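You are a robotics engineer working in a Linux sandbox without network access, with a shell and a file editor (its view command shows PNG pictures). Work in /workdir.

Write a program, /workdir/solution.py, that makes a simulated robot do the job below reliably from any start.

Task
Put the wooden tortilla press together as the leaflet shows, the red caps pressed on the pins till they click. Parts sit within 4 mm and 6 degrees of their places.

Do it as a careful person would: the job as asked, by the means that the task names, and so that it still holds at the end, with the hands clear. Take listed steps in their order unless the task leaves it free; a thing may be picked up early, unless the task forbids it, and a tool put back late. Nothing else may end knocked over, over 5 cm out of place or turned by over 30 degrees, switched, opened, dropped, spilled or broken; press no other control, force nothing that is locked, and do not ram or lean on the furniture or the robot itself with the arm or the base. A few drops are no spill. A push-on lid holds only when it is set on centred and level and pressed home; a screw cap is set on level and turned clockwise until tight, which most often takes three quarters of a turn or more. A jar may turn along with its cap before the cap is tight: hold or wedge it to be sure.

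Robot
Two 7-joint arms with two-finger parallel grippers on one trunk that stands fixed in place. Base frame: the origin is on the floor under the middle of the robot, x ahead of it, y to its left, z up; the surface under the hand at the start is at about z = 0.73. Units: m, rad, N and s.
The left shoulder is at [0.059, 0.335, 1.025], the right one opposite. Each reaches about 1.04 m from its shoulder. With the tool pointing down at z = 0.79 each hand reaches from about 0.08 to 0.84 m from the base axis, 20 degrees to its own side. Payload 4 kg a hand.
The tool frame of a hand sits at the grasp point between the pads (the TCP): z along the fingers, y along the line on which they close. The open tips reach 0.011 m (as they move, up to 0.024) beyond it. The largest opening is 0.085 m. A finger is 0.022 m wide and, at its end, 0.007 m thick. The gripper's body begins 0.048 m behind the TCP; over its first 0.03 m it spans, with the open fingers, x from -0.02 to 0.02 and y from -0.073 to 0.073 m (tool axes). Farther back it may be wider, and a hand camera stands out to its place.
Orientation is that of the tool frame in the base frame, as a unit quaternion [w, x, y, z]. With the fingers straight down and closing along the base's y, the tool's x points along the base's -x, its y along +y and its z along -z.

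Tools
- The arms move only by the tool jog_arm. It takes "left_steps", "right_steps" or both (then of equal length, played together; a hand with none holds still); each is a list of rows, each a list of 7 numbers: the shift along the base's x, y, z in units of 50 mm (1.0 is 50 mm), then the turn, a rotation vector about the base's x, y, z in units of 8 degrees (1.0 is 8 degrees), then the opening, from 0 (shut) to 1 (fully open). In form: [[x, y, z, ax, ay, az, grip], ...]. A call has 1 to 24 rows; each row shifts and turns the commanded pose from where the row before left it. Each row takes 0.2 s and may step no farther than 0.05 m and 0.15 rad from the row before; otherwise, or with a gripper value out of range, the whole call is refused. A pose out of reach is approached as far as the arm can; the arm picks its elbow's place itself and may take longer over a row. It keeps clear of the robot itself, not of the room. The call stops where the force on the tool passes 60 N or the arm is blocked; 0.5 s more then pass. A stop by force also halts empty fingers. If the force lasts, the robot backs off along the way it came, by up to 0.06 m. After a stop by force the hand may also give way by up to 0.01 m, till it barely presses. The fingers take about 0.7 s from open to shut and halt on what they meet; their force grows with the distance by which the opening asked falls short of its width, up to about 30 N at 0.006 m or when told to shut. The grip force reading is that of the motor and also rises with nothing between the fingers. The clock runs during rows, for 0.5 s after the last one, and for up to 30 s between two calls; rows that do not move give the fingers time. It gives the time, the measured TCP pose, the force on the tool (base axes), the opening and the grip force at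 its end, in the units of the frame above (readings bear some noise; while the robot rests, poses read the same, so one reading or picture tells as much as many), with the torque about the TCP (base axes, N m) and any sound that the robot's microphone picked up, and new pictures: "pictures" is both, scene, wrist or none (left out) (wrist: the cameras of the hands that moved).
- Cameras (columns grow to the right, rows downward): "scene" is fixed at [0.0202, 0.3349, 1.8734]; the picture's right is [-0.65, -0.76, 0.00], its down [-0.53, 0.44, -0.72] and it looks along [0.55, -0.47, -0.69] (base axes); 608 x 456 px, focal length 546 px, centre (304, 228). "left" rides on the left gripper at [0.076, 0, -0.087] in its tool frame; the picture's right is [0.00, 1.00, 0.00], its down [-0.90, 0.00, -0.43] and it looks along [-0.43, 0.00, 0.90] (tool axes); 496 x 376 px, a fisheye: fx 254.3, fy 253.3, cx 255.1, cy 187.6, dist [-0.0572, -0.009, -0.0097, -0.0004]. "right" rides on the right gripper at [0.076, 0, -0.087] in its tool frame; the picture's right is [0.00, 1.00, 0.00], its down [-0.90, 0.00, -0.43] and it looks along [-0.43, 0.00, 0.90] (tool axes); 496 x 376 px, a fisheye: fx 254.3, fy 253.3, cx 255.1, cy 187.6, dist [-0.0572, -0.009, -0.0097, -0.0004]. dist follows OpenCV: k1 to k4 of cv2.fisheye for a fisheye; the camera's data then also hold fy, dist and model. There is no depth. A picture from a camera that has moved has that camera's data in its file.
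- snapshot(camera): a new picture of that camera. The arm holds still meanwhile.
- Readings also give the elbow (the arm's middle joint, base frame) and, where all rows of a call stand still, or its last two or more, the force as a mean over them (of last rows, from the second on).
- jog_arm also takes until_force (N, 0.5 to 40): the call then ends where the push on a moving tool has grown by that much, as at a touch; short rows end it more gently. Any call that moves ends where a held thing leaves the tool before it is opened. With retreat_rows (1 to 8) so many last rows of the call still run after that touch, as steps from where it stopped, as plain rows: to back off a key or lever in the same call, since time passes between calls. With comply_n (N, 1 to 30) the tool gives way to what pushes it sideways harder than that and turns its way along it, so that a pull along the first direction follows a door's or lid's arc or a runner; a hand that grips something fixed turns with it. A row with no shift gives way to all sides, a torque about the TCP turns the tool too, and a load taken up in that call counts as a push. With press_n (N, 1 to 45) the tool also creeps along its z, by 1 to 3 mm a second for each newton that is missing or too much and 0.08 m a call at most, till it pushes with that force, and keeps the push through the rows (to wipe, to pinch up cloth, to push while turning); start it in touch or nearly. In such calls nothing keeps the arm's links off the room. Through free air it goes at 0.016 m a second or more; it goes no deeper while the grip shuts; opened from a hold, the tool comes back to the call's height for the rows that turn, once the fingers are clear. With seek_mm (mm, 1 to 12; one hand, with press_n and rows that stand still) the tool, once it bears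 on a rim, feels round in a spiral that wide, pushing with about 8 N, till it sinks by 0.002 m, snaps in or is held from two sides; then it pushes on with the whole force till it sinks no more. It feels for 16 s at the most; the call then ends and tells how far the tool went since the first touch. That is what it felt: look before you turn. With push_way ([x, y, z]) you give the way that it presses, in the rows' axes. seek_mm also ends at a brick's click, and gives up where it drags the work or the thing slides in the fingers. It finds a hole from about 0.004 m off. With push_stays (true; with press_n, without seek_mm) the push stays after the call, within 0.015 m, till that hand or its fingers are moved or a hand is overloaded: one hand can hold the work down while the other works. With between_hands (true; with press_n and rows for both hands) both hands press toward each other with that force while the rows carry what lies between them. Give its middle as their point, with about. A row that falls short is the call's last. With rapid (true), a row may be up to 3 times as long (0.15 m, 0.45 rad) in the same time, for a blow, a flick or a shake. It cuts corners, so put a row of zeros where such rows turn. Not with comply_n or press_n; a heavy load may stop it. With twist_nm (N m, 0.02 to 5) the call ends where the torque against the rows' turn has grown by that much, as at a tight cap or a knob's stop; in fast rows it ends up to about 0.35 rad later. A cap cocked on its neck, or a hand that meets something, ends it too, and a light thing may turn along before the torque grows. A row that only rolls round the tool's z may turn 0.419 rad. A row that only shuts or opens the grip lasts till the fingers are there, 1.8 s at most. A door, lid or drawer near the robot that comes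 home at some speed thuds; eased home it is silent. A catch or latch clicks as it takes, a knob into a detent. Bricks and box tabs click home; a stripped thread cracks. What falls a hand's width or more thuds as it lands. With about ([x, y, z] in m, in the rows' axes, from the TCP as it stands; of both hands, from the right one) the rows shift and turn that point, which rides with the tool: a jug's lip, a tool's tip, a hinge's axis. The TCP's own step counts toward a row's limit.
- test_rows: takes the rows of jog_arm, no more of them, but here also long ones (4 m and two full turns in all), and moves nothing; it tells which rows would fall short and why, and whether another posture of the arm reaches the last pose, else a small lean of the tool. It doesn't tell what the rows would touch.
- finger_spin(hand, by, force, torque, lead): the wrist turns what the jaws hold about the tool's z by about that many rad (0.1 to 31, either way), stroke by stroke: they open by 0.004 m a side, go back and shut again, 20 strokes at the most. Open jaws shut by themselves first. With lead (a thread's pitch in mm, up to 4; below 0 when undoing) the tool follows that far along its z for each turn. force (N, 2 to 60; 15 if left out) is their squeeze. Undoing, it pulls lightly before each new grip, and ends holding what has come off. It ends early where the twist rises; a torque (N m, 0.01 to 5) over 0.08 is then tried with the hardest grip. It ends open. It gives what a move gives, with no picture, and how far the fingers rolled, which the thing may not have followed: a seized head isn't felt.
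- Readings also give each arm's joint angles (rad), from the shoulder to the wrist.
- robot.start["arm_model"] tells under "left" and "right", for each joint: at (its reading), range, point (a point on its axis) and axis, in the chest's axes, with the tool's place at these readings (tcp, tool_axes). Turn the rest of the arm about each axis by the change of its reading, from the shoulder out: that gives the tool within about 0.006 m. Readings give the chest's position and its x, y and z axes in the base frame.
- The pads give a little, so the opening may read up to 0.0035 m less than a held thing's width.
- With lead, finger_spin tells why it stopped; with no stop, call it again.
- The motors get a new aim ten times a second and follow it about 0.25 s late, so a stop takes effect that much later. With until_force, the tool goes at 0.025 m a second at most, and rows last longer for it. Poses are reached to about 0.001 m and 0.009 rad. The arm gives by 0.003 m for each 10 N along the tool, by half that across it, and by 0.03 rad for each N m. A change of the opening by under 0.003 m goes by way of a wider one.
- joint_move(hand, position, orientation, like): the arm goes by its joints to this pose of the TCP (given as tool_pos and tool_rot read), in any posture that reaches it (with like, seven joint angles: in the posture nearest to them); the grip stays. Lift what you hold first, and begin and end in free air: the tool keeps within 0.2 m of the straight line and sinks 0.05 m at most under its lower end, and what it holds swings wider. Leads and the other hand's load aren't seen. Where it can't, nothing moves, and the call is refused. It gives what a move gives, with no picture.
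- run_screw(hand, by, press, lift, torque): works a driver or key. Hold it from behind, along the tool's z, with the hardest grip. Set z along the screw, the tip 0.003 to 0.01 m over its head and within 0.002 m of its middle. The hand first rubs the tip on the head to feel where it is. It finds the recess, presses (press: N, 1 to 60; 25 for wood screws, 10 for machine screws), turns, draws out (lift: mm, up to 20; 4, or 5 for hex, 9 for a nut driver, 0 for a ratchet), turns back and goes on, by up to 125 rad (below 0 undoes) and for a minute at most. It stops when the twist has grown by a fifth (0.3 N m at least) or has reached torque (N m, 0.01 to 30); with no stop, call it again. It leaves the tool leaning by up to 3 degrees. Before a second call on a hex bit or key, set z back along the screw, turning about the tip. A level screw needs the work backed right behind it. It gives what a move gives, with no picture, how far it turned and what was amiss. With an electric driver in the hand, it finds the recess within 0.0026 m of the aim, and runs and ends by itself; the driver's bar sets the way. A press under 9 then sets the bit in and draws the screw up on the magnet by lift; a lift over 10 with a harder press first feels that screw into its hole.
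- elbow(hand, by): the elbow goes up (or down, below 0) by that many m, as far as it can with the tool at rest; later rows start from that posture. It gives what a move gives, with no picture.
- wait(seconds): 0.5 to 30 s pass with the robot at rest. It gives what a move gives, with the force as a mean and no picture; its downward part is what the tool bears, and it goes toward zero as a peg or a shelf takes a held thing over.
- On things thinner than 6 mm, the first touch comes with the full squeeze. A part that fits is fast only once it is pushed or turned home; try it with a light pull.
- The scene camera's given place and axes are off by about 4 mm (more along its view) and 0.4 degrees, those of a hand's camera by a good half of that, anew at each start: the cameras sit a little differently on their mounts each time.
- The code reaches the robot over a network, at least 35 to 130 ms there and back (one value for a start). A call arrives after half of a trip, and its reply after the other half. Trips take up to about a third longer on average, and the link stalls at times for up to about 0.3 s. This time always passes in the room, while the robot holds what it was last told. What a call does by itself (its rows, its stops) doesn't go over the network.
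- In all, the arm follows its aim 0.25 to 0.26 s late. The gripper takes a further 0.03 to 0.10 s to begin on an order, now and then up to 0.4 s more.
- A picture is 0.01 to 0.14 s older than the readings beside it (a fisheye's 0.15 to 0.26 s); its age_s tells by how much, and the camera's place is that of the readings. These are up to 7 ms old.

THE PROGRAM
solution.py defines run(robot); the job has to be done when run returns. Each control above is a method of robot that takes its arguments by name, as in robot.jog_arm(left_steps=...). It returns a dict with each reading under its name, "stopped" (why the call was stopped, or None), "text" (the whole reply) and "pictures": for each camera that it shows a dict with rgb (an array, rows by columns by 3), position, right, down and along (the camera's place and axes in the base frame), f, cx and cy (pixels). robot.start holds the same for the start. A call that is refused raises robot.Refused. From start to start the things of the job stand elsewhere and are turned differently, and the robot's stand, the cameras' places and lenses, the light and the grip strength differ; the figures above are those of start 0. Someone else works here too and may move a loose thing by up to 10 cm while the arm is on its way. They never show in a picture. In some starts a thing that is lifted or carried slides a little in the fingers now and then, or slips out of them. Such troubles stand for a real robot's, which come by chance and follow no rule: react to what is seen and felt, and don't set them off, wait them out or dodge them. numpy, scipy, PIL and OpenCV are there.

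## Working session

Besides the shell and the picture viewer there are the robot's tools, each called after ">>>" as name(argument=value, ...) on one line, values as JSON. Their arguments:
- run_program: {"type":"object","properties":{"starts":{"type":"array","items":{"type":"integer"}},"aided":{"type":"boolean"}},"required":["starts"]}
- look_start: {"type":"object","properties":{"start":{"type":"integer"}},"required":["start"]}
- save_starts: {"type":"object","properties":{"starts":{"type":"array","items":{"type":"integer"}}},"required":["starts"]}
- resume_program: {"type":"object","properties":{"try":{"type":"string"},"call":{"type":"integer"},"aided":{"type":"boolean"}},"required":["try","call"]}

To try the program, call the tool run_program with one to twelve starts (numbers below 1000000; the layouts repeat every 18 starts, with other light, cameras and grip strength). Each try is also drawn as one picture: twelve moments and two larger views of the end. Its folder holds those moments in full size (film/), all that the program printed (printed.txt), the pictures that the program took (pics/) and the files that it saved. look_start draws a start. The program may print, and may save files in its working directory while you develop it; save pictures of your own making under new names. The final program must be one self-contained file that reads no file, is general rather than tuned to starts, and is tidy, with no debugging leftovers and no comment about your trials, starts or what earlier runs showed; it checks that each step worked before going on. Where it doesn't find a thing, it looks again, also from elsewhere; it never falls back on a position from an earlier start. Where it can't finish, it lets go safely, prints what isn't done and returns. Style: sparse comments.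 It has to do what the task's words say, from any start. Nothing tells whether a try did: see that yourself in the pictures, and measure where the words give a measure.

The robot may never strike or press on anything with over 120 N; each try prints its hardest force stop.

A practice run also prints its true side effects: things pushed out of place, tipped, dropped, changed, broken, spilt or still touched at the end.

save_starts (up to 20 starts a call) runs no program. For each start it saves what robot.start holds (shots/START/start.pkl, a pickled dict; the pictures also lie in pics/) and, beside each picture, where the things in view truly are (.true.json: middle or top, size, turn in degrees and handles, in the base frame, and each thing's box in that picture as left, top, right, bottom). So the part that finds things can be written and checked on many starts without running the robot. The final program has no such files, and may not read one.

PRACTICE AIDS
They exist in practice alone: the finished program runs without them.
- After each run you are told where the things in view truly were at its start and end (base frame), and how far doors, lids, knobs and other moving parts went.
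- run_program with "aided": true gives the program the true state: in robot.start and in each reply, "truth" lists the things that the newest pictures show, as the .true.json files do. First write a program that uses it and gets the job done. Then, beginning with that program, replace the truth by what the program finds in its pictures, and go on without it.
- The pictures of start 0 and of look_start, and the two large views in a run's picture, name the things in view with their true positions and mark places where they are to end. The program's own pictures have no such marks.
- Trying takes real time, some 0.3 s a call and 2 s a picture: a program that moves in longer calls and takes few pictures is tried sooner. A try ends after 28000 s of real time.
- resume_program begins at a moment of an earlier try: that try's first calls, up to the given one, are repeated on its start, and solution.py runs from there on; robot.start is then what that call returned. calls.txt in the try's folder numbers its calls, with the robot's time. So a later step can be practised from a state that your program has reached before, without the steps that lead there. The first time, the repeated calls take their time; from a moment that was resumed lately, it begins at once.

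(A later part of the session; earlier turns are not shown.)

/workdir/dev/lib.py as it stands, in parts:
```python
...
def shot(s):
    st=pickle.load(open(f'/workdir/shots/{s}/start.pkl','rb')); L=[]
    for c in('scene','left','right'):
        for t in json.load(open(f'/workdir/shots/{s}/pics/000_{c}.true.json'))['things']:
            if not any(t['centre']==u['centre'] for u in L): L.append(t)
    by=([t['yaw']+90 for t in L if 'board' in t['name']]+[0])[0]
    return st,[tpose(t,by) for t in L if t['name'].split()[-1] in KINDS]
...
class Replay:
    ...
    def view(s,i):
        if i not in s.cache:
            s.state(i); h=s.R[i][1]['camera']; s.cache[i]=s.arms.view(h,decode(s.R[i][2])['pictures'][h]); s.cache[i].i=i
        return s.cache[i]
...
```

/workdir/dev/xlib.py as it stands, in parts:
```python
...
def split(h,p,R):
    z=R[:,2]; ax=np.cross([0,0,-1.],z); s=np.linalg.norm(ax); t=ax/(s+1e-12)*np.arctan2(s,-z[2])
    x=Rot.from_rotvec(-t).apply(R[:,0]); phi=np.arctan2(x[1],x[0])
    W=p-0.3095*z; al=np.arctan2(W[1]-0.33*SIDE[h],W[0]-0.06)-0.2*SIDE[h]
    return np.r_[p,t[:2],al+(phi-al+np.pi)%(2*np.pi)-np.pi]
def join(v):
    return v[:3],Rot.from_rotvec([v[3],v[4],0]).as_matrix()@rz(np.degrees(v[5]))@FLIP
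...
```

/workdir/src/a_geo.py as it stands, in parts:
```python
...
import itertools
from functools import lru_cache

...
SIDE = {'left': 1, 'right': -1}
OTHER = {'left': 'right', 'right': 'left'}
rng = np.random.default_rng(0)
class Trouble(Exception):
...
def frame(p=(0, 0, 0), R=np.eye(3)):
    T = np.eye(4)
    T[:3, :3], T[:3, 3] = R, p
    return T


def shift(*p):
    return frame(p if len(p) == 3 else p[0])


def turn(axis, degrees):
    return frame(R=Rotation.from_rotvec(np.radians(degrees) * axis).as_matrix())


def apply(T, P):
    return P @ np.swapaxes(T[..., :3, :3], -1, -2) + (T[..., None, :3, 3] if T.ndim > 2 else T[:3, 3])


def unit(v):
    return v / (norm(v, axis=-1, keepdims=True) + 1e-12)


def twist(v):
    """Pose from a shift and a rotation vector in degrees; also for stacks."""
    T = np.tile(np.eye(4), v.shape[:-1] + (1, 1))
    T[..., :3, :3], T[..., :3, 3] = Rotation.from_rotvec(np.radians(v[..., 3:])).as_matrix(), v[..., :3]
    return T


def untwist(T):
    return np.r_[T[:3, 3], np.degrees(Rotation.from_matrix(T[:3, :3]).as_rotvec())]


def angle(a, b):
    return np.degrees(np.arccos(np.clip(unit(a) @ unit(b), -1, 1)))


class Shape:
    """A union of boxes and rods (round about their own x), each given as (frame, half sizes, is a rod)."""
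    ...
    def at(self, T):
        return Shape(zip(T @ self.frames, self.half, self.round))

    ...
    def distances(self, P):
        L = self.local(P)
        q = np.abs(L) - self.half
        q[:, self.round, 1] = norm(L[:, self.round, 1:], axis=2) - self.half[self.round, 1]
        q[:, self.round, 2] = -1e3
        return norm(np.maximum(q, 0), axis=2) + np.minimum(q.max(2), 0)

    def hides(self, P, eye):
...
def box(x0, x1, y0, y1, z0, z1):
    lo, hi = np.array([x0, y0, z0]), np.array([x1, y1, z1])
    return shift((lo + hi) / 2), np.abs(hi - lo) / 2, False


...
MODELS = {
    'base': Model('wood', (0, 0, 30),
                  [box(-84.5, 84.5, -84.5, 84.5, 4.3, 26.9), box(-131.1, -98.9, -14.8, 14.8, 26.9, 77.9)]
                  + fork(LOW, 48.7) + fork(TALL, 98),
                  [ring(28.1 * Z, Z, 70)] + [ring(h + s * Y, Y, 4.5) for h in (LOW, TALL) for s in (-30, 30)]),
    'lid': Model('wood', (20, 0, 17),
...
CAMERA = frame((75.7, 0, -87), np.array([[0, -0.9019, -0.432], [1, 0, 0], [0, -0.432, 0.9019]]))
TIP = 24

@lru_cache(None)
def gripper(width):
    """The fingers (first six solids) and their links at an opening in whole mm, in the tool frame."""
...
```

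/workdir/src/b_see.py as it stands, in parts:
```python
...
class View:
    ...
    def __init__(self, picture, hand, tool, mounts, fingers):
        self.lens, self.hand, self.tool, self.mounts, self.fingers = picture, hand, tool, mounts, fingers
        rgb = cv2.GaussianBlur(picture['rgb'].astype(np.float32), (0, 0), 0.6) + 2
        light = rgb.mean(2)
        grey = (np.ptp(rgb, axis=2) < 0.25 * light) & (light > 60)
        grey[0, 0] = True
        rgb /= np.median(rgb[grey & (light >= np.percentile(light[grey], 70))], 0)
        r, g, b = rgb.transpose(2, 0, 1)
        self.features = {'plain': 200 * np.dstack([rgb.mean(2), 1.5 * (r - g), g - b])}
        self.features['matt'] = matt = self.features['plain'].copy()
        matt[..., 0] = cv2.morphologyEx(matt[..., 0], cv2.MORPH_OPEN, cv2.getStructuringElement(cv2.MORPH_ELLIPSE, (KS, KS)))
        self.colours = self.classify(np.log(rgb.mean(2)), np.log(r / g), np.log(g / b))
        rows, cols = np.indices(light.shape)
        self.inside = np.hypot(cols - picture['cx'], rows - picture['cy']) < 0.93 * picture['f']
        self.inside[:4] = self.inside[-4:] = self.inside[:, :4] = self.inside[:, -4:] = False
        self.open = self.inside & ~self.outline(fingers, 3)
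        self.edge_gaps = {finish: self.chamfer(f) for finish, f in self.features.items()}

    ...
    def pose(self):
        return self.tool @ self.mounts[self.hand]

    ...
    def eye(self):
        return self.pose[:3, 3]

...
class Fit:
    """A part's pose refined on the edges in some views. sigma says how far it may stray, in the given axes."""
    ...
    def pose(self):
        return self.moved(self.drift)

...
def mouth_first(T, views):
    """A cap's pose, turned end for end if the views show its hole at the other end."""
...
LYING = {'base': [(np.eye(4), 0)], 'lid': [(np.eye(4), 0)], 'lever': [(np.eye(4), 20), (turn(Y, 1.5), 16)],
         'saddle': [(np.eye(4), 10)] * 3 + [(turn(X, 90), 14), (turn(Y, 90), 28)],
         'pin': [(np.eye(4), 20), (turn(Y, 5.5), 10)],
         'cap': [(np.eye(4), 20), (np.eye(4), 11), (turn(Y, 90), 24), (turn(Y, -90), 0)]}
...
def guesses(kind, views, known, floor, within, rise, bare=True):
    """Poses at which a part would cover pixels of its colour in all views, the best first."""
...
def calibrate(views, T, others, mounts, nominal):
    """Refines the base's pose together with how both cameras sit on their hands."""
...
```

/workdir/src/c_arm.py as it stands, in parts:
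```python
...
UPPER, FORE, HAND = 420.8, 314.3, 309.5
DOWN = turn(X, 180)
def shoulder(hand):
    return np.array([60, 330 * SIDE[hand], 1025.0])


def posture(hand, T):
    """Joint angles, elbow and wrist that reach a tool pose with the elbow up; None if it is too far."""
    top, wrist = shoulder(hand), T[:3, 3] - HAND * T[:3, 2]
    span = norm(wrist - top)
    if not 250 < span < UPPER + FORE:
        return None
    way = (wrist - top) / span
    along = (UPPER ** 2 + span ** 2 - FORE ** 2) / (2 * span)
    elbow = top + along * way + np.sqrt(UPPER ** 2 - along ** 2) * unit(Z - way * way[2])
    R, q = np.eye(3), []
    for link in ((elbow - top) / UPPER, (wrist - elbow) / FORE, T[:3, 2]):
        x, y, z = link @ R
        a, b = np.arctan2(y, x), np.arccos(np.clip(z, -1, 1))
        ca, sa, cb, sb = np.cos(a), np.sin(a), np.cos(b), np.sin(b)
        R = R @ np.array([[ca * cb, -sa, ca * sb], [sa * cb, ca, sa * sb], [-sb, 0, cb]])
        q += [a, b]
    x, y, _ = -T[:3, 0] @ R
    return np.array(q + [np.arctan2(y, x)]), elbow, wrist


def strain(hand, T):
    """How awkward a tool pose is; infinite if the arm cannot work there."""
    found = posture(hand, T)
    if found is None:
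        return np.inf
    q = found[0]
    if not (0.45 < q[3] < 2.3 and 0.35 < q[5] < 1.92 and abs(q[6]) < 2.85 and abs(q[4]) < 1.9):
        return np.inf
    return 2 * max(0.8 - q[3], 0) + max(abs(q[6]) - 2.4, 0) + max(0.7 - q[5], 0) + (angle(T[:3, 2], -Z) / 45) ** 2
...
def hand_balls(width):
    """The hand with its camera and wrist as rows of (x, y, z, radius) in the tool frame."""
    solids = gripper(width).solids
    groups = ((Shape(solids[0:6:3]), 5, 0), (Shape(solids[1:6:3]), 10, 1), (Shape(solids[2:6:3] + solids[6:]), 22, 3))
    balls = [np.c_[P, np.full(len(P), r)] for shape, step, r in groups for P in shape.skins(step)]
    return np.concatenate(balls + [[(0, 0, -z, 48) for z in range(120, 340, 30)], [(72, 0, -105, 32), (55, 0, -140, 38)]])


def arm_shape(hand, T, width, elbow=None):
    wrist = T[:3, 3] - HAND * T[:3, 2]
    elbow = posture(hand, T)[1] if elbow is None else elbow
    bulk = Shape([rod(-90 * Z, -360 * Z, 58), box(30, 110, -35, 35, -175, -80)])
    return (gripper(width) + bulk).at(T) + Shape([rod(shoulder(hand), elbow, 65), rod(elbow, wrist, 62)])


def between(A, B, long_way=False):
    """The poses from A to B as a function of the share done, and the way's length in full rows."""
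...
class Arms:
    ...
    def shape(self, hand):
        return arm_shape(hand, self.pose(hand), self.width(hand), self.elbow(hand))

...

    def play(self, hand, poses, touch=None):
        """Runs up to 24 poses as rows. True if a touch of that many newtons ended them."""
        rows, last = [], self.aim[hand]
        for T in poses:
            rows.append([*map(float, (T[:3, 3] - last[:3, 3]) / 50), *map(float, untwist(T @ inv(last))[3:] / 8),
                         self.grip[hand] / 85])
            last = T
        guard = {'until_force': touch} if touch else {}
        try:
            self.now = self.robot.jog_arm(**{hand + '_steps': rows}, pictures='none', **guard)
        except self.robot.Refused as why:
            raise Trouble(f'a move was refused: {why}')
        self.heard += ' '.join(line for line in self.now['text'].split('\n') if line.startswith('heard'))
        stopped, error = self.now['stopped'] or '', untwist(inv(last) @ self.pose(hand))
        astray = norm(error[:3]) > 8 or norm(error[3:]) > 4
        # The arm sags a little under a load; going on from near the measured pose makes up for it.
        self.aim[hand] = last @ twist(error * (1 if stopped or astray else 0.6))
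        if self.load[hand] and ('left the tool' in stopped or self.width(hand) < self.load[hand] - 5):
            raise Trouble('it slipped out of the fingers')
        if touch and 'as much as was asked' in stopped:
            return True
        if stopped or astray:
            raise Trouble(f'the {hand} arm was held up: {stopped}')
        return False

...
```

```bash
cd /workdir; sed -i 's/(KS, KS)/(5, 5)/' src/b_see.py
python - <<'E'
p='src/c_arm.py'; s=open(p).read()
old=s[s.index("def posture("):s.index("@lru_cache(None)\ndef hand_balls")]
new='''def posture(hand, T):
    """Joint angles, elbow and wrist that reach tool poses with the elbow up; nan where they are too far."""
    top, wrist = shoulder(hand), T[..., :3, 3] - HAND * T[..., :3, 2]
    span = norm(wrist - top, axis=-1, keepdims=True)
    span = np.where((250 < span) & (span < UPPER + FORE), span, np.nan)
    way = (wrist - top) / span
    along = (UPPER ** 2 + span ** 2 - FORE ** 2) / (2 * span)
    elbow = top + along * way + np.sqrt(UPPER ** 2 - along ** 2) * unit(Z - way * way[..., 2:])
    x, y, z = np.moveaxis([(elbow - top) / UPPER, (wrist - elbow) / FORE, T[..., :3, 2], -T[..., :3, 0]], -1, 0)
    q = []
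    for k in range(3):
        a, b = np.arctan2(y[k], x[k]), np.arccos(np.clip(z[k], -1, 1))
        x, y = x * np.cos(a) + y * np.sin(a), y * np.cos(a) - x * np.sin(a)
        x, z = x * np.cos(b) - z * np.sin(b), x * np.sin(b) + z * np.cos(b)
        q += [a, b]
    return np.stack(q + [np.arctan2(y[3], x[3])], -1), elbow, wrist


def strain(hand, T):
    """How awkward tool poses are; infinite where the arm cannot work."""
    elbow, twisted, wrist, roll = np.moveaxis(np.abs(posture(hand, T)[0][..., 3:]), -1, 0)
    lean = np.degrees(np.arccos(np.clip(-T[..., 2, 2], -1, 1)))
    cost = 2 * np.maximum(0.8 - elbow, 0) + np.maximum(roll - 2.4, 0) + np.maximum(0.7 - wrist, 0) + (lean / 45) ** 2
    fine = (0.4 < elbow) & (elbow < 2.3) & (0.35 < wrist) & (wrist < 1.92) & (roll < 2.85) & (twisted < 1.9) & (lean < 68)
    return np.where(fine, cost, np.inf)


'''
s=s.replace(old,new)
old=s[s.index("    def play("):]
new='''    def play(self, hand, poses, touch=None, trim=0.6):
        """Runs up to 24 poses as rows. True if a touch of that many newtons ended them."""
        rows, last = [], self.aim[hand]
        for T in poses:
            rows.append([*map(float, (T[:3, 3] - last[:3, 3]) / 50), *map(float, untwist(T @ inv(last))[3:] / 8),
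                         self.grip[hand] / 85])
            last = T
        guard = {'until_force': touch} if touch else {}
        try:
            self.now = self.robot.jog_arm(**{hand + '_steps': rows}, pictures='none', **guard)
        except self.robot.Refused as why:
            raise Trouble(f'a move was refused: {why}')
        self.heard += ' '.join(line for line in self.now['text'].split('\\n') if line.startswith('heard'))
        stopped, error = self.now['stopped'] or '', untwist(inv(last) @ self.pose(hand))
        astray = norm(error[:3]) > 10 or norm(error[3:]) > 4
        # The arm sags a little under a load; going on from near the measured pose makes up for it.
        self.aim[hand] = last @ twist(error * (1 if stopped or astray else trim))
        if self.load[hand] and ('left the tool' in stopped or self.width(hand) < self.load[hand] - 5):
            self.load[hand] = None
            raise Trouble('it slipped out of the fingers')
        if touch and 'as much as was asked' in stopped:
            return True
        if stopped or astray:
            raise Trouble(f'the {hand} arm was held up: {stopped}')
        return False

    def set_grip(self, hand, width):
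        self.grip[hand], self.load[hand] = width, None
        self.play(hand, [self.aim[hand]] * 3, trim=0)

    def glide(self, hand, goal, long_way=False):
        """A smooth move in free air; long turns are split so that the elbow can be put back up."""
        pose_at, length = between(self.aim[hand], goal, long_way)
        pieces = int(length / 13) + 1
        s = np.linspace(0, 1, int(1.5 * length / pieces) + 4)[1:]
        for k in range(pieces):
            self.play(hand, [pose_at((k + t) / pieces) for t in s * s * (3 - 2 * s)])
            if norm(posture(hand, self.pose(hand))[1] - self.elbow(hand)) > 70:
                self.now = self.robot.elbow(hand=hand, by=0.2)

    def settle(self, hand, goal):
        for _ in range(3):
            error = untwist(inv(goal) @ self.pose(hand))
            if norm(error[:3]) < 0.7 and norm(error[3:]) < 0.35:
                return
            self.glide(hand, goal)

    def creep(self, hand, goal, touch, pace=4):
        """A slow straight move, of so many mm a row, that ends at a touch."""
        pose_at, length = between(self.aim[hand], goal)
        rows = int(max(norm(goal[:3, 3] - self.aim[hand][:3, 3]) / pace, 2 * length)) + 1
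        for shares in np.array_split(np.linspace(0, 1, rows + 1)[1:], rows // 24 + 1):
            offset = self.aim[hand] @ inv(pose_at(shares[0] - 1 / rows))
            fading = np.linspace(1, 0, len(shares) + 1)[1:] ** 2
            if self.play(hand, [twist(f * untwist(offset)) @ pose_at(s) for f, s in zip(fading, shares)], touch):
                return True
        return False


'''
new=new.replace('''            offset = self.aim[hand] @ inv(pose_at(shares[0] - 1 / rows))
            fading = np.linspace(1, 0, len(shares) + 1)[1:] ** 2
            if self.play(hand, [twist(f * untwist(offset)) @ pose_at(s) for f, s in zip(fading, shares)], touch):
''','''            if self.play(hand, [pose_at(s) for s in shares], touch):
''')
s=s.replace(old,new); open(p,'w').write(s)
E
cat > src/d_job.py <<'E'
# ---------------------------------------------------------------- the work place

LOOK_FROM = {'base': 300, 'lid': 260, 'lever': 290, 'saddle': 200, 'pin': 200, 'cap': 190}


def cradle(x0, x1, inner, outer, top):
    return [box(x0, x1, s * inner, s * outer, -20, top) for s in (-1, 1)]


RESTS = {'cap': Shape(cradle(5, 19, 11.5, 15.5, -4)),
         'pin': Shape(cradle(-22.5, -17.5, 11.5, 15.5, -4) + cradle(4.5, 12.5, 4.5, 8.5, -1) + cradle(54, 62, 4.5, 8.5, -1))}


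def kind_of(name):
    return name.split()[0]


def model_of(name):
    return MODELS[kind_of(name)]


def leeway(name, flat=False):
    """How far a fit may move a part; with flat, only as it would slide on what it lies on."""
    spin = np.degrees(8 / np.ptp(model_of(name).skin[:, 0]))
    return (3, 3, 0.1, 0.03, 0.03, spin) if flat else (3, 3, 3, 0.7 * spin, 0.7 * spin, spin)


def upright(name, T):
    """The same pose, with the symmetric parts rolled so that their z is as far up as it can be."""
    if kind_of(name) in RESTS:
        y = unit(np.cross(Z + 1e-6 * X, T[:3, 0]))
        return frame(T[:3, 3], np.c_[T[:3, 0], y, np.cross(T[:3, 0], y)])
    return T @ turn(X, 180) if kind_of(name) in ('saddle', 'lever') and T[2, 2] < 0 else T


def convincing(fit):
    return (fit.count >= 20 and fit.edges > 0.55 and fit.worst > 0.45
            and fit.colour > (0.6 if fit.model.colour == 'steel' else 0.35))


class Bench:
    """Knows where the parts are, finds them again, and moves the hands among them."""

    def __init__(self, robot):
        self.arms = Arms(robot)
        self.at, self.joined, self.rests, self.busy = {}, set(), [], set()
        self.floor, self.bounds = 742.0, np.array([600, -480, 480.0])

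    def middle(self, name):
        return apply(self.at[name], model_of(name).middle)

    def parts(self, *without):
        return sum((model_of(n).shape.at(T) for n, T in self.at.items() if n not in without), Shape())

    def obstacles(self, *without):
        return sum((RESTS[kind].at(T) for kind, T in self.rests), self.parts(*without))

    def riders(self, name):
        return self.joined if name == 'base' else {'saddle'} & self.joined if name == 'lid' else ()

    def note(self, name, T):
        for n in self.riders(name):
            self.at[n] = T @ inv(self.at[name]) @ self.at[n]
        self.at[name] = upright(name, T)

    def allow(self, name):
        """The hands keep near the parts: the leaflet, a wall and a counter stand round about."""
        P = apply(self.at[name], model_of(name).skin)
        far, right, left = self.bounds
        self.bounds = np.array([max(far, self.middle(name)[0] + 105, P[:, 0].max() + 55),
                                min(right, P[:, 1].min() - 200), max(left, P[:, 1].max() + 100)])

    def room(self, hand, T, width, around, load=None):
        """The least gap between the arm (and the points of its load) and everything else."""
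        _, elbow, wrist = posture(hand, T)
        if np.isnan(elbow[0]):
            return -np.inf
        balls = hand_balls(width)
        links = np.r_[np.linspace(shoulder(hand), elbow, 6)[2:], np.linspace(elbow, wrist, 6)[1:]]
        P = np.r_[links, apply(T, balls[:, :3] if load is None else np.r_[balls[:, :3], load])]
        r = np.zeros(len(P))
        r[:len(links) + len(balls)] = np.r_[np.full(len(links), 50), balls[:, 3]]
        far, right, left = self.bounds
        height = P[:, 2] - self.floor
        gap = np.min([height, far + 0.45 * height + 3 * np.maximum(height - 270, 0) - P[:, 0] + 30,
                      P[:, 1] - right + 30, left + 30 - P[:, 1]], 0)
        return (np.minimum(gap, around.distances(P).min(1, initial=1e3)) - r).min()

    def route(self, hand, goal, around, load, margin):
        """The lowest clear way to a pose, as a list of (pose, turn the long way)."""
        start, width = self.arms.aim[hand], self.arms.width(hand)
        ends = [min(margin, self.room(hand, T, width, around, load) - 2) for T in (start, goal)]

        def lifted(T, z, back):
            T = shift(max(z - T[2, 3], 0) * Z + back * unit((shoulder(hand) - T[:3, 3]) * (1, 1, 0))) @ T
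            out = T[:3, 3] - HAND * T[:3, 2] - shoulder(hand)
            return shift(-unit(out) * max(norm(out) - 722, 0)) @ T

        def clear(A, B, long_way, need):
            pose_at, length = between(A, B, long_way)
            poses = np.array([pose_at(s) for s in np.linspace(0, 1, int(2 * length) + 4)])
            q = posture(hand, poses)[0]
            return (np.abs(np.diff(q, axis=0)).max() < 1.5 and q[:, 5].max() < 2 and np.abs(q[:, 6]).max() < 3
                    and all(self.room(hand, T, width, around, load) >= need for T in poses[1:-1]))

        if clear(start, goal, False, min(ends) if between(start, goal)[1] < 1 else margin):
            return [(goal, False)]
        low = min(start[2, 3], goal[2, 3])
        for back, rise in itertools.product((0, 130, 260), (0, 20, 40, 65, 95, 130, 180, 250)):
            A, B = lifted(start, low + rise, back), lifted(goal, low + rise, back)
            for long_way in (False, True):
                if clear(A, B, long_way, margin) and clear(start, A, False, ends[0]) and clear(B, goal, False, ends[1]):
                    return [(A, False), (B, long_way), (goal, False)]
        return None

    def way(self, hand, goal, held, hold):
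        load = None if held is None else apply(hold, model_of(held).skin)
        around = self.obstacles(held) + self.arms.shape(OTHER[hand])
        return self.route(hand, goal, around, load, 22 if held is None else 12)

    def travel(self, hand, goal, held=None, hold=None):
        """Goes round everything to a pose. hold is the pose in the tool frame of the part held."""
        legs = self.way(hand, goal, held, hold)
        if legs is None and OTHER[hand] not in self.busy:
            self.park(OTHER[hand])
            legs = self.way(hand, goal, held, hold)
        if legs is None:
            raise Trouble(f'the {hand} hand has no clear way')
        for T, long_way in legs:
            drop = self.arms.aim[hand][2, 3] - T[2, 3]
            if T is goal and len(legs) > 1 and drop > 5 and T[2, 3] < self.floor + 170:
                if self.arms.creep(hand, T, 10):
                    raise Trouble('something is in the way')
            elif between(self.arms.aim[hand], T, long_way)[1] > 0.04:
                self.arms.glide(hand, T, long_way)

    def park(self, hand):
        spot = shift(400, 330 * SIDE[hand], 1030)
        now = self.arms.aim[hand]
        options = [spot @ turn(Z, a) @ DOWN for a in range(-120, 121, 30)]
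        self.busy.add(hand)
        try:
            self.travel(hand, min(options, key=lambda T: angle(T[:3, 0], now[:3, 0])))
        finally:
            self.busy.discard(hand)

    def make_room(self, hand, poses, width):
        other = OTHER[hand]
        if other not in self.busy and min(self.room(hand, T, width, self.arms.shape(other)) for T in poses) < 25:
            self.park(other)

    def face(self, points, distance, hands=SIDE, wish=None, screen=Shape(), keep_off=Shape()):
        """Takes a free hand's camera to where it sees the points best; wish(way to the eye, pose) adds a cost."""
        sight = unit(CAMERA[:3, :3] @ (0, -0.2, 1))
        leans = [np.zeros(3)] + [a * turn(Z, b)[:3, 0] for a in (18, 36, 52) for b in range(0, 360, 45)]
        turns = np.array([twist(np.r_[0, 0, 0, lean]) @ turn(Z, a) @ DOWN for lean in leans for a in range(0, 360, 30)])
        backs, options = -turns[:, :3, :3] @ sight, []
        for hand, farther in itertools.product(set(hands) - self.busy, (1, 1.3, 1.7)):
            poses = turns.copy()
            poses[:, :3, 3] = points.mean(0) + farther * distance * backs - turns[:, :3, :3] @ CAMERA[:3, 3]
            roll = np.abs(posture(hand, poses)[0][:, 6] - SIDE[hand] * self.arms.now[hand + '_joint angles'][6])
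            costs = (0.5 * strain(hand, poses) + 0.25 * roll + 3 * (farther - 1)
                     + norm(poses[:, :3, 3] - self.arms.aim[hand][:3, 3], axis=1) / 600)
            options += [(c + (wish(b, T) if wish else 0), hand, T) for c, b, T in zip(costs, backs, poses) if c < np.inf]
        best = (np.inf, None, None)
        for cost, hand, T in sorted(options, key=lambda o: o[0]):
            if cost > best[0]:
                break
            around = self.obstacles() + keep_off + (self.arms.shape(OTHER[hand]) if self.busy else Shape())
            cost += 4 * screen.hides(points, apply(T, CAMERA[:3, 3])).mean()
            if cost < best[0] and self.room(hand, T, self.arms.width(hand), around) > 28:
                best = (cost, hand, T)
        _, hand, T = best
        if hand is None:
            raise Trouble('no camera can get a view')
        if between(self.arms.aim[hand], T)[1] > 0.25:
            self.make_room(hand, [T], self.arms.width(hand))
            self.travel(hand, T)
        return hand

    def look_round(self, points, distance, screen=Shape(), axis=None):
        """Two views of the points from clearly different sides, the first about along the axis if one is given."""
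        def along(back, T):
            return 0 if axis is None else 8 * max(0.6 - abs(back @ axis), 0)

        def apart(back, T):
            return max(50 - angle(back, first.eye - points.mean(0)), 0) / 12 + 0.3 * back @ jitter

        jitter = unit(rng.normal(size=3))
        first = self.arms.view(self.face(points, distance, screen=screen, wish=along))
        return [first, self.arms.view(self.face(points, distance, screen=screen, wish=apart))]

    def look_at(self, name):
        T = self.at[name]
        return self.look_round(apply(T, model_of(name).filling[:24]), LOOK_FROM[kind_of(name)],
                               self.parts(name, *self.riders(name)), T[:3, 0] if kind_of(name) == 'cap' else None)

    def fit(self, name, views, T=None, flat=False):
        T = self.at[name] if T is None else T
        others = self.parts(name, *self.riders(name))
        for n in self.riders(name):
            others += model_of(n).shape.at(T @ inv(self.at[name]) @ self.at[n])
        fit = Fit(model_of(name), T, views, others, leeway(name, flat))
        log('fit', name, fit, flat)  #D
        return fit

    def can_lie(self, name, T):
        """Whether a part could rest there: inside no other part, and on the table or on one of them."""
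        model, others = model_of(name), self.parts(name, *self.riders(name))
        skin = apply(T, model.skin)
        height = skin[:, 2].min() - self.floor
        return ((others.distances(apply(T, model.filling)).min(1, initial=1e3) < -2).mean() < 0.25 and height > -15
                and (height < 15 or others.distances(skin).min(initial=1e3) < 5))

    def search(self, name, views, near=None, rise=0):
        """The likeliest pose of a part anywhere in the views, or near a place; else None."""
        known = [(model_of(n), T) for n, T in self.at.items() if n != name and n not in self.riders(name)]
        far = 900 if name == 'base' else max(self.bounds[0], self.middle('base')[0] + 200)

        def within(P):
            ok = ((P[:, :2] > (280, -480)) & (P[:, :2] < (far, 660))).all(1)
            return ok if near is None else ok & (norm(P[:, :2] - near[:2], axis=1) < 200)

        poses = guesses(kind_of(name), views, known, self.floor, within, rise, 'lid' not in self.joined)
        fits = [f for f in (self.fit(name, views, T) for T in poses) if f.count >= 20 and self.can_lie(name, f.pose)]
        if not fits:
            return None
        best = max(fits, key=lambda f: f.edges + 0.4 * f.colour)
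        best = max(best, self.fit(name, views, best.pose), key=lambda f: f.edges + 0.4 * f.colour)
        log('search', name, best, len(fits))  #D
        enough = 0.85 if kind_of(name) == 'pin' else 0.65
        return best.pose if best.edges + 0.4 * best.colour > enough and best.colour > 0.35 else None

    def scan(self, name):
        """Pairs of views of the table, patch by patch; pins are looked for by the caps first."""
        caps = [self.middle(n)[:2] for n in self.at if kind_of(n) == 'cap' and n not in self.joined]
        first = [np.mean(caps, 0) + (80, 0)] if caps and kind_of(name) == 'pin' else []
        patches = [(600, -180), (600, 60), (600, 320), (430, -220), (430, 250), (720, -260), (720, 250), (400, 0)]
        for x, y in first + patches:
            place = np.array([min(x, self.bounds[0] - 60), y, self.floor])
            try:
                yield self.look_round(place[None], 290), place
            except Trouble:
                continue

    def accept(self, name, T, views):
        """Notes a pose that close views have confirmed; a pin or cap at the height of its rest lies level in it."""
        kind = kind_of(name)
        self.note(name, mouth_first(T, views) if kind == 'cap' else T)
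        T, middle = self.at[name], self.middle(name)
        if kind in RESTS and abs(middle[2] - self.floor - 20) < 3.5 and abs(T[2, 0]) < 0.16:
            T = (shift(*middle[:2], self.floor + 20) @ turn(Z, np.degrees(np.arctan2(T[1, 0], T[0, 0])))
                 @ shift(-model_of(name).middle))
            self.note(name, self.fit(name, views, T, flat=True).pose)
            self.rests = [r for r in self.rests if norm(r[1][:3, 3] - T[:3, 3]) > 35] + [(kind, self.at[name])]
        self.allow(name)
        log('located', name, self.at[name])  #D

    def confirm(self, name):
        """Looks at a part where it is thought to be and, failing that, round about."""
        rise = 0 if name == 'base' else 90
        for _ in range(3):
            views = self.look_at(name)
            fit = self.fit(name, views)
            if convincing(fit) and min(fit.each) > 0.35 and self.can_lie(name, fit.pose):
                self.accept(name, fit.pose, views)
                return True
            T = self.search(name, views, self.middle(name), rise)
            if T is None:
                place = np.r_[self.middle(name)[:2], self.floor]
                T = self.search(name, self.look_round(place[None], 340), place, rise)
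            if T is None:
                return False
            self.note(name, T)
        return False

    def locate(self, name):
        """Finds a part's pose from two fresh views, searching the whole table if need be."""
        if name in self.at and self.confirm(name):
            return
        for views, place in self.scan(name):
            T = self.search(name, views, place, 0 if name == 'base' else 60)
            if T is not None:
                self.note(name, T)
                if self.confirm(name):
                    return
        if name != 'base':
            self.at.pop(name, None)
        raise Trouble(f'the {kind_of(name)} is nowhere to be seen')

    def circle(self, hand, side):
        """A slanting view of the base with the camera on the given side of the hand."""
        out = turn(Z, side)[:3, 0]
        return self.arms.view(self.face(self.middle('base')[None], 300, [hand], lambda back, T: (
            angle(T[:3, 0] * (1, 1, 0), out) / 25 + angle(back, Z + 0.7 * out) / 15)))

    def survey(self):
        """Finds the base, calibrates both cameras on it, and gets a first idea of the other parts."""
        arms = self.arms
        first = [arms.view(h, arms.robot.start['pictures'][h]) for h in SIDE]
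        for views in itertools.chain([first], (seen for seen, _ in self.scan('base'))):
            T = self.search('base', views)
            if T is not None:
                break
        else:
            raise Trouble('the base is nowhere to be seen')
        self.note('base', T)
        self.allow('base')
        for _ in range(3):
            views = [self.circle(h, a) for h in SIDE for a in -SIDE[h] * np.array([160, 80, 0, -80])]
            T = self.search('base', views[-3:], self.middle('base'))
            if T is not None:
                self.note('base', T)
            self.note('base', calibrate(views, self.at['base'], Shape(), arms.mounts, arms.nominal))
            fit = self.fit('base', views)
            log('mounts', {h: untwist(inv(CAMERA) @ arms.mounts[h]).round(2).tolist() for h in SIDE})  #D
            if min(fit.each) > 0.5:
                break
            arms.mounts.update(arms.nominal)
        else:
            raise Trouble('the cameras do not agree on the base')
        self.floor = float(self.at['base'][2, 3])
        for name in ('lid', 'lever', 'saddle', 'cap 1', 'cap 2'):
            T = self.search(name, (first + views)[::2])
            if T is not None:
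                self.note(name, T)
                self.allow(name)
        heights = [self.at[n][2, 3] - LYING[n][0][1] for n in ('base', 'lid', 'saddle') if n in self.at]
        self.floor = float(np.median(heights))
        log('floor', self.floor, self.bounds)  #D


E
cat > src/e_run.py <<'E'
# ---------------------------------------------------------------- assembling

STEPS = ('lid', 'pin 1', 'cap 1', 'saddle', 'lever', 'pin 2', 'cap 2')
SEATS = {'lid': shift(0.2, 0, 28.1), 'saddle': shift(15, 0, 43), 'lever': shift(TALL) @ turn(Y, 0.8),
         **{f'{kind} {i}': shift(hinge + y * Y) @ turn(Z, -90)
            for i, hinge in ((1, LOW), (2, TALL)) for kind, y in (('pin', 30.3), ('cap', -31))}}
# The way out of its seat, how far out a part meets its mate, and the point of it that does.
ENTRY = {'lid': (Z, 33, (114.7, 0, 17.1)), 'saddle': (Z, 10, (0, 0, -10)), 'lever': (Z, 33, (0, 0, 0)),
         'pin': (-X, 76, (73, 0, 0)), 'cap': (X, 15, (0, 0, 0))}
ROLLS = np.array([turn(X, a) for a in range(0, 360, 10)])
SYMMETRIES = {'lid': np.eye(4)[None], 'lever': ROLLS[::18], 'pin': ROLLS, 'cap': ROLLS,
              'saddle': np.array([np.eye(4)] + [turn(axis, 180) for axis in (X, Y, Z)])}
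PIN_GAPS = (6, 10, 15, 20, 26)
NUDGES = [(0, 0), (0, 0), (1.2, 0), (-1.2, 0), (0, 1.2), (0, -1.2), (2.4, 0), (-2.4, 0)]
Grasp = namedtuple('Grasp', 'cost tool width')
Plan = namedtuple('Plan', 'cost hand grasp pick roll backing')


def fingers_at(x, z, pitch, side):
    """The tool whose fingertips' middle is at (x, 0, z), leaning toward x, its camera turned from x by side."""
    return shift(x, 0, z) @ turn(Y, pitch) @ turn(Z, side) @ DOWN @ shift(0, 0, -TIP)


@lru_cache(None)
def grasps(kind):
    """Ways to hold a part, in its own frame. It is best seen with the camera over its joint."""
    found = []
    for pitch, side in itertools.product(range(-70, 71, 10), (0, 180)):
        s, c = np.sin(np.radians(pitch)), np.cos(np.radians(pitch))
        corner, cost = 11 * abs(s), (pitch / 45) ** 2
        if kind == 'lid' and abs(pitch) <= 30:
            found.append(Grasp(2 * cost + side / 250, fingers_at(9 - 12 * s, 21.5 + corner, pitch, side), 27))
        elif kind == 'lever' and abs(pitch) <= 40:
            found.append(Grasp(cost + (180 - side) / 250, fingers_at(112 - 10 * s, corner - 9, pitch, side), 27))
        elif kind == 'saddle':
            tool = fingers_at(-7 * s, corner - 7, pitch, side)
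            found += [Grasp(cost, tool, 27), Grasp(cost + 0.5, turn(Z, 90) @ tool, 55)]
        elif kind == 'pin' and abs(pitch) <= 40:
            found += [Grasp(cost + side / 200 + extra, fingers_at(x - 10 * s, corner - depth, pitch, side), 21)
                      for x, depth, extra in ((-4, 13, 0), (-4, 8, 0.3), (-8, 7.5, 0.4))]
        elif kind == 'cap':
            found += [Grasp(((pitch - 25) / 40) ** 2 + side / 600 + extra, fingers_at(x, z, pitch, side), 21)
                      for x, z, extra in ((14 - 5 * s, corner - 7.5, 0), (15.5, -3.2 + 3.5 * abs(s) / c, 0.2))]
    return found


def openings(grasp):
    return [min(grasp.width + gap, 85) for gap in (20, 12)]


def backed(tool, by=45):
    return tool @ shift(0, 0, -by)


def carrier_of(name):
    return 'lid' if name == 'saddle' else 'base'


class Assembly(Bench):
    def seat(self, name, out=0):
        return self.at[carrier_of(name)] @ SEATS[name] @ shift(out * ENTRY[kind_of(name)][0])

    def misfit(self, name):
        """How far a part's joint is out along its way in and beside that way, and how far the part is turned."""
        kind = kind_of(name)
        out, _, joint = ENTRY[kind]
        turns = inv(self.seat(name)) @ self.at[name] @ SYMMETRIES[kind]
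        T = turns[np.trace(turns, axis1=1, axis2=2).argmax()]
        error = apply(T, np.array(joint)) - joint
        turned = angle(T[:3, 0], X) if kind in RESTS else norm(untwist(T)[3:])
        return error @ out, norm(np.cross(error, out)), turned

    def seated(self, name):
        out, beside, turned = self.misfit(name)
        log('misfit', name, out, beside, turned)  #D
        if kind_of(name) == 'pin':
            return -4 < out < 32 and beside < 4 and turned < 6
        return kind_of(name) != 'cap' and abs(out) < 2.5 and beside < (3 if name == 'saddle' else 1.8) and turned < 5

    # ---- planning

    def opening(self, hand, name, T, tool, grasp):
        """How wide the fingers can open round the part at T; None if they have no room there."""
        around = self.obstacles(name)
        part = around + model_of(name).shape.at(T)
        if strain(hand, np.array([backed(tool), shift(25 * Z) @ tool])).max() < np.inf:
            if self.room(hand, tool, grasp.width, around) > 0.3:
                for width in openings(grasp):
                    if all(self.room(hand, backed(tool, by), width, part) > 1.5 for by in (0, 20, 45)):
                        return width
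        return None

    def reach(self, hand, name, T, grasp, test):
        """The easiest symmetry of a part at T that passes a test, with its strain."""
        rolls = SYMMETRIES[kind_of(name)]
        costs = strain(hand, T @ rolls @ grasp.tool)
        for k in np.argsort(costs)[:6]:
            if costs[k] < np.inf and test(rolls[k]):
                return costs[k], rolls[k]
        return np.inf, None

    def can_pick(self, hand, name, T, grasp):
        return self.reach(hand, name, T, grasp, lambda S: self.opening(hand, name, T, T @ S @ grasp.tool, grasp))

    def gap(self, hand, name, tool, grasp):
        """How near to its seat the fingers can take a part; None if not near enough."""
        for gap in PIN_GAPS if kind_of(name) == 'pin' else (0,):
            T = self.seat(name, gap)
            if self.opening(hand, name, T, T @ tool, grasp) and (
                    kind_of(name) not in RESTS or self.room(hand, T @ tool, grasp.width, self.parts(name)) > 2):
                return gap
        return None

    def can_fit(self, hand, name, grasp):
        entry = self.seat(name, ENTRY[kind_of(name)][1] + 15)
        return self.reach(hand, name, self.seat(name), grasp, lambda S: (
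            strain(hand, entry @ S @ grasp.tool) < np.inf and self.gap(hand, name, S @ grasp.tool, grasp) is not None))

    def sweep_of(self, hand, name, tool, width):
        """The room that the arm takes while it brings a part into its seat."""
        far = ENTRY[kind_of(name)][1] + 15
        return sum((arm_shape(hand, self.seat(name, out) @ tool, width) for out in (20 * (kind_of(name) == 'pin'), far)), Shape())

    def backing(self, hand, cap, keep_off):
        """The strain and pose, in the pin's frame, of shut fingers that bear on the head of a cap's pin."""
        pin = cap.replace('cap', 'pin')
        tools = np.array([S @ shift(-23.7 * X) @ turn(Y, -lean) @ fingers_at(-edge, -1.5, 0, side)
                          for S in ROLLS for lean in (15, 25, 35, 50)
                          for side, edge in ((0, 11), (90, 7), (180, 11), (270, 7))])
        home, back = self.seat(pin), self.seat(pin, PIN_GAPS[-1] + 14)
        costs = np.maximum(strain(hand, home @ tools), strain(hand, backed(back @ tools)))
        costs += 0.5 * np.abs(tools[:, 0, 1]) + 0.3 * (tools[:, 0, 0] > 0.5)
        for k in np.argsort(costs)[:150]:
            if (costs[k] < np.inf and self.room(hand, home @ tools[k], 0, keep_off) > 20
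                    and all(self.room(hand, T @ tools[k], 0, self.obstacles(pin)) > 5 for T in (home, back))):
                return costs[k], tools[k]
        return np.inf, None

    def endings(self, name, start=None):
        """Plans that fit a part, the easiest first; with a start, only those that can also pick it up there."""
        kind, options, found = kind_of(name), [], []
        for hand, grasp in itertools.product(SIDE, grasps(kind)):
            ends = [self.seat(name)] + ([] if start is None else [start])
            options.append((grasp.cost + sum(strain(hand, T @ SYMMETRIES[kind] @ grasp.tool).min() for T in ends), hand, grasp))
        for least, hand, grasp in sorted(options, key=lambda o: o[0]):
            if least == np.inf or least > min((p.cost for p in found), default=np.inf) + 1.5 * (start is None):
                break
            cost, pick = (0, None) if start is None else self.can_pick(hand, name, start, grasp)
            more, roll = self.can_fit(hand, name, grasp) if cost < np.inf else (np.inf, None)
            backing = None
            if kind == 'cap' and more < np.inf:
                effort, backing = self.backing(OTHER[hand], name, self.sweep_of(hand, name, roll @ grasp.tool, 33))
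                more += 0.5 * effort
            if more < np.inf:
                found.append(Plan(grasp.cost + cost + more, hand, grasp, pick, roll, backing))
        return sorted(found, key=lambda p: p.cost)

    def spots(self, name):
        """Poses in which a part could be laid down on the free board, among the others."""
        kind, model = kind_of(name), model_of(name)
        tilt, height = LYING[kind][1 if kind in ('lever', 'pin', 'cap') else 0]
        x, right, left = self.area
        poses = np.array([shift(x + dx, y, self.floor + height) @ turn(Z, a) @ tilt @ shift(-model.middle[0] * X)
                          for dx in range(-100, 101, 25) for y in np.arange(right, left, 25) for a in range(0, 360, 30)])
        around, points = self.obstacles(name), model.filling[:20]
        return np.array([T for T in poses if around.distances(apply(T, points)).min() > 22]).reshape(-1, 4, 4)

    def relay(self, name):
        """A move (hand, grasp, pick, tool at the end) that lays a part down where it is easier to fit from."""
        kind, spots = kind_of(name), self.spots(name)
        later = [(p.cost + strain(p.hand, spots[:, None] @ SYMMETRIES[kind] @ p.grasp.tool).min(1)) for p in self.endings(name)]
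        later = np.min(later + [np.full(len(spots), np.inf)], 0) + norm(spots[:, :3, 3] - self.at[name][:3, 3], axis=1) / 400
        options = []
        for hand, grasp in itertools.product(SIDE, grasps(kind)):
            cost, pick = self.can_pick(hand, name, self.at[name], grasp)
            if cost < np.inf:
                costs = grasp.cost + cost + later + strain(hand, spots[:, None] @ SYMMETRIES[kind] @ grasp.tool).min(1)
                options += [(costs[k], hand, grasp, pick, spots[k]) for k in np.argsort(costs)[:12] if costs[k] < np.inf]
        for cost, hand, grasp, pick, spot in sorted(options, key=lambda o: o[0])[:60]:
            more, roll = self.can_pick(hand, name, spot, grasp)
            if more < np.inf and self.endings(name, spot):
                return cost, hand, grasp, pick, spot @ roll @ grasp.tool
        return None


def run(robot):
    pass
E
sed -i 's/^from functools import lru_cache/from collections import namedtuple\nfrom functools import lru_cache/' src/a_geo.py
cat > dev/p1.py <<'E'
exec(open('/workdir/dev/lib.py').read()); load(globals(),'e')
def log(*a): pass
def setup(s,d=None):
    st,tr=shot(s)
    class Rb: start=st
    A=Assembly(Rb); n={}
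    for k,T in sorted(tr,key=lambda t:-t[1][0,3]):
        if k in RESTS: n[k]=n.get(k,0)+1; A.rests.append((k,T)); k=f'{k} {n[k]}'
        if k=='lever': T=shift(0,0,max(758-T[2,3],0))@T
        A.at[k]=T; A.allow(k)
    M=np.array([A.middle(k) for k in A.at]); A.area=(np.median(M[:,0]),M[:,1].min(),M[:,1].max())
    return A
def desc(T):
    return f"lean{angle(T[:3,2],-Z):.0f}"
def dry(A):
    out=[]
    for name in STEPS:
        if name not in A.at: out.append(name+' missing'); A.at[name]=A.seat(name); continue
        t0=time.time(); P=A.endings(name,A.at[name])
        if P:
            p=P[0]; s=f"{name}:{p.hand[0]}{p.cost:.1f} p{np.degrees(np.arcsin(-p.grasp.tool[0,2])):.0f}{'+' if p.grasp.tool[0,0]>0 else '-'} {desc(A.at[name]@p.pick@p.grasp.tool)}>{desc(A.seat(name)@p.roll@p.grasp.tool)[4:]}"
            if 'pin' in name: s+=f" g{A.gap(p.hand,name,p.roll@p.grasp.tool,p.grasp)}"
        if not P or P[0].cost>4:
            r=A.relay(name); s=(s if P else name+':NONE')+(f" RELAY {r[1][0]}{r[0]:.1f}" if r else ' NORELAY')
        out.append(s+(f" ({time.time()-t0:.0f}s)" if time.time()-t0>2 else '')); A.at[name]=A.seat(name); A.joined.add(name)
    return out
if __name__=='__main__':
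    for s in map(int,sys.argv[1:]): print(s,' | '.join(dry(setup(s))),flush=True)
E
python dev/p1.py 0 1 2 3 4 5 6 7 8 > /tmp/a 2>&1 & python dev/p1.py 9 10 11 12 13 14 15 16 17 > /tmp/b 2>&1; wait; cat /tmp/a /tmp/b
```

```text
0 lid:l0.2 p-10+ lean10>10 | pin 1:r0.9 p10+ lean14>22 g10 | cap 1:r0.7 p10+ lean10>22 | saddle:l0.2 p-10+ lean10>10 | lever:r0.9 p-10+ lean10>9 | pin 2:r0.2 p-0+ lean0>0 g10 | cap 2:r0.5 p10+ lean10>10
1 lid:l0.0 p-0+ lean0>0 | pin 1:r0.0 p-0+ lean0>0 g10 | cap 1:r0.9 p-0+ lean0>10 | saddle:l0.0 p-0+ lean0>0 | lever:l0.1 p-10- lean10>9 | pin 2:r0.0 p-0+ lean0>0 g10 | cap 2:r0.6 p10+ lean10>10
2 lid:l0.0 p-0+ lean0>0 | pin 1:l0.6 p-20+ lean22>20 g15 | cap 1:r0.7 p10+ lean10>22 | saddle:l0.0 p-0+ lean0>0 | lever:r0.3 p-10- lean10>9 | pin 2:r0.1 p10+ lean10>10 g15 | cap 2:r0.6 p10+ lean10>10
3 lid:l0.2 p-10+ lean10>10 | pin 1:l2.4 p-30+ lean36>36 g15 | cap 1:r1.7 p20+ lean20>28 | saddle:l0.1 p-10+ lean10>10 | lever:l0.7 p-10- lean10>9 | pin 2:r0.5 p10+ lean10>14 g15 | cap 2:r0.5 p10+ lean10>10
4 lid:l1.1 p-0- lean0>0 | pin 1:r0.3 p10+ lean10>22 g15 | cap 1:r0.5 p10+ lean10>14 | saddle:l0.1 p-0+ lean0>0 | lever:r0.0 p-0- lean0>1 | pin 2:r0.1 p-0+ lean0>0 g10 | cap 2:r0.6 p10+ lean10>10
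5 lid:l0.0 p-0+ lean0>0 | pin 1:l1.9 p-30+ lean36>31 g15 | cap 1:r0.8 p10+ lean10>22 | saddle:l0.0 p-0+ lean0>0 | lever:l0.5 p-0- lean0>1 | pin 2:r0.1 p-0+ lean0>10 g10 | cap 2:r0.5 p10+ lean10>10
6 lid:l1.1 p-0- lean0>0 | pin 1:r1.1 p20+ lean20>28 g15 | cap 1:r0.7 p10+ lean10>22 | saddle:r0.1 p-10+ lean10>10 | lever:r0.5 p-10- lean10>9 | pin 2:r0.0 p-0+ lean0>0 g10 | cap 2:r0.5 p10+ lean10>10
7 lid:l0.3 p-10+ lean10>10 | pin 1:NONE RELAY r1.7 (11s) | cap 1:r1.2 p20+ lean20>28 | saddle:l0.3 p-10+ lean10>10 | lever:r0.8 p-20- lean20>19 | pin 2:r0.2 p10+ lean10>10 g15 | cap 2:r0.5 p10+ lean10>10
8 lid:NONE RELAY l0.8 | pin 1:r1.9 p30+ lean31>36 g20 | cap 1:r0.9 p10+ lean10>22 | saddle:l0.6 p-20+ lean20>20 | lever:r0.8 p-10- lean10>9 | pin 2:r0.0 p-0+ lean0>0 g10 | cap 2:r0.5 p10+ lean10>10
9 lid:l0.8 p-10+ lean10>10 | pin 1:r1.2 p20+ lean22>28 g15 | cap 1:r0.9 p10+ lean10>22 | saddle:l2.2 p0- lean30>30 | lever:r0.9 p-10+ lean10>9 | pin 2:r0.0 p-0+ lean0>0 g10 | cap 2:r0.5 p10+ lean10>10
10 lid:l0.0 p-0+ lean0>0 | pin 1:l0.8 p-20+ lean22>22 g15 | cap 1:r1.1 p20+ lean20>28 | saddle:l0.1 p-0+ lean0>0 | lever:l0.7 p-0+ lean0>1 | pin 2:l0.4 p-0+ lean10>0 g10 | cap 2:r0.5 p10+ lean10>10
11 lid:l0.9 p-0+ lean0>0 | pin 1:l2.1 p-30+ lean36>36 g15 | cap 1:NONE NORELAY (8s) | saddle:l0.1 p-10+ lean10>10 | lever:l0.9 p-10+ lean10>9 | pin 2:l0.8 p-20+ lean22>20 g15 | cap 2:r0.5 p10+ lean10>14
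12 lid:l0.2 p-0+ lean0>0 | pin 1:l0.9 p-20+ lean22>20 g15 | cap 1:r0.5 p10+ lean10>14 | saddle:l0.5 p-0+ lean0>0 | lever:l0.3 p-10- lean10>9 | pin 2:r0.0 p-0+ lean0>0 g10 | cap 2:r0.6 p10+ lean10>10
13 lid:l0.0 p-0+ lean0>0 | pin 1:r0.3 p10+ lean10>22 g15 | cap 1:r0.5 p10+ lean10>14 | saddle:r0.1 p-0+ lean0>0 | lever:l0.3 p-10- lean10>9 | pin 2:r0.0 p-0+ lean0>0 g10 | cap 2:r0.6 p10+ lean10>10
14 lid:l0.7 p-0- lean0>0 | pin 1:r0.1 p10+ lean10>10 g15 | cap 1:l0.7 p-0+ lean0>10 (2s) | saddle:l0.1 p-10- lean10>10 | lever:l0.1 p-0- lean0>1 | pin 2:r0.2 p-0+ lean0>20 g10 | cap 2:l0.5 p10+ lean10>10
15 lid:l1.2 p-0- lean0>0 | pin 1:l1.3 p-20+ lean22>22 g15 | cap 1:r0.9 p20+ lean20>28 | saddle:l0.0 p-0+ lean0>0 | lever:r0.7 p-20- lean20>19 | pin 2:r0.2 p10+ lean10>14 g15 | cap 2:r0.5 p10+ lean10>10
16 lid:l0.2 p-10+ lean10>10 | pin 1:r1.1 p20+ lean22>28 g15 | cap 1:r0.8 p10+ lean10>22 | saddle:l0.1 p-10+ lean10>10 | lever:r0.3 p-10- lean10>9 | pin 2:r0.0 p-0+ lean0>0 g10 | cap 2:r0.5 p10+ lean10>10
17 lid:l0.1 p-0+ lean0>0 | pin 1:l0.7 p-20+ lean22>20 g15 | cap 1:r0.6 p10+ lean10>14 | saddle:l0.1 p-10- lean10>10 | lever:r0.3 p-10- lean10>9 | pin 2:r0.0 p-0+ lean0>0 g10 | cap 2:r0.7 p10+ lean10>10
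```

```bash
cd /workdir; cat > dev/p2.py <<'E'
__name__='x'; exec(open('/workdir/dev/p1.py').read())
A=setup(11)
for n in('lid','pin 1'): A.at[n]=A.seat(n); A.joined.add(n)
name='cap 1'; print(A.bounds)
for g in grasps('cap'):
    p=-np.degrees(np.arcsin(g.tool[0,2]))
    if p<5 or g.tool[0,0]<0: continue
    c,S=A.can_pick('right',name,A.at[name],g); m,R=A.can_fit('right',name,g)
    st=strain('right',A.seat(name)@ROLLS@g.tool)
    print(round(p),apply(g.tool,24*Z).round(1),c,m,st.min(),A.backing('left',name,A.sweep_of('right',name,R@g.tool,33))[0] if R is not None else '')
E
python dev/p2.py
```

```text
[ 912.89710518 -480.          733.2496547 ]
10 [13.1  0.  -5.6] inf inf 1.230312887312496 
10 [15.5  0.  -2.6] 0.04938271604938248 inf 1.200846227586639 
20 [12.3  0.  -3.7] inf inf 1.0889645013056102 
20 [15.5  0.  -1.9] 0.19753086419753108 inf 1.0551103463517002 
30 [11.5  0.  -2. ] inf inf 1.1616793890007593 
30 [15.5  0.  -1.2] 0.44444444444444425 inf 1.1338423548823218 
40 [10.8  0.  -0.4] inf inf 1.3619288796911926 
40 [15.5  0.  -0.3] 0.7901234567901232 inf 1.3345839829581037 
50 [10.2  0.   0.9] inf inf 1.7676628411321176 
50 [15.5  0.   1. ] 1.234567901234568 inf 1.741047104507034 
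60 [9.7 0.  2. ] inf inf 2.401420996565312 
60 [15.5  0.   2.9] inf inf 2.3685309353384723 
70 [9.3 0.  2.8] inf inf inf 
70 [15.5  0.   6.4] inf inf inf 
```

```bash
cd /workdir; cat >> dev/p2.py <<'E'
for g in grasps('cap'):
    p=-np.degrees(np.arcsin(g.tool[0,2]))
    if not 15<p<45 or g.tool[0,0]<0 or abs(apply(g.tool,24*Z)[0]-15.5)>.1: continue
    st=strain('right',A.seat(name)@ROLLS@g.tool)
    for k in np.argsort(st)[:4]:
        T=A.seat(name); tool=T@ROLLS[k]@g.tool; ar=A.obstacles(name)
        print(round(p),k*10,st[k].round(2),strain('right',np.array([backed(tool),shift(25*Z)@tool])).round(2),[A.room('right',tool,w,ar).round(1) for w in(21,33,41)],[A.room('right',backed(tool,b),33,ar+MODELS['cap'].shape.at(T)).round(1) for b in(0,20,45)])
E
python dev/p2.py | tail -12
```

```text
20 [15.5  0.  -1.9] 0.19753086419753108 inf 1.0551103463517002 
30 [11.5  0.  -2. ] inf inf 1.1616793890007593 
30 [15.5  0.  -1.2] 0.44444444444444425 inf 1.1338423548823218 
40 [10.8  0.  -0.4] inf inf 1.3619288796911926 
40 [15.5  0.  -0.3] 0.7901234567901232 inf 1.3345839829581037 
50 [10.2  0.   0.9] inf inf 1.7676628411321176 
50 [15.5  0.   1. ] 1.234567901234568 inf 1.741047104507034 
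60 [9.7 0.  2. ] inf inf 2.401420996565312 
60 [15.5  0.   2.9] inf inf 2.3685309353384723 
70 [9.3 0.  2.8] inf inf inf 
70 [15.5  0.   6.4] inf inf inf 
20 30 1.06 [0.73 1.04] [np.float64(2.4), np.float64(-0.1), np.float64(-3.4)] [np.float64(-0.1), np.float64(7.0), np.float64(19.1)]Traceback (most recent call last):
  File "/workdir/dev/p2.py", line 17, in <module>
    print(round(p),k*10,st[k].round(2),strain('right',np.array([backed(tool),shift(25*Z)@tool])).round(2),[A.room('right',tool,w,ar).round(1) for w in(21,33,41)],[A.room('right',backed(tool,b),33,ar+MODELS['cap'].shape.at(T)).round(1) for b in(0,20,45)])
                                                                                                           ^^^^^^^^^^^^^^^^^^^^^^^^^^^^^^^
AttributeError: 'float' object has no attribute 'round'
```

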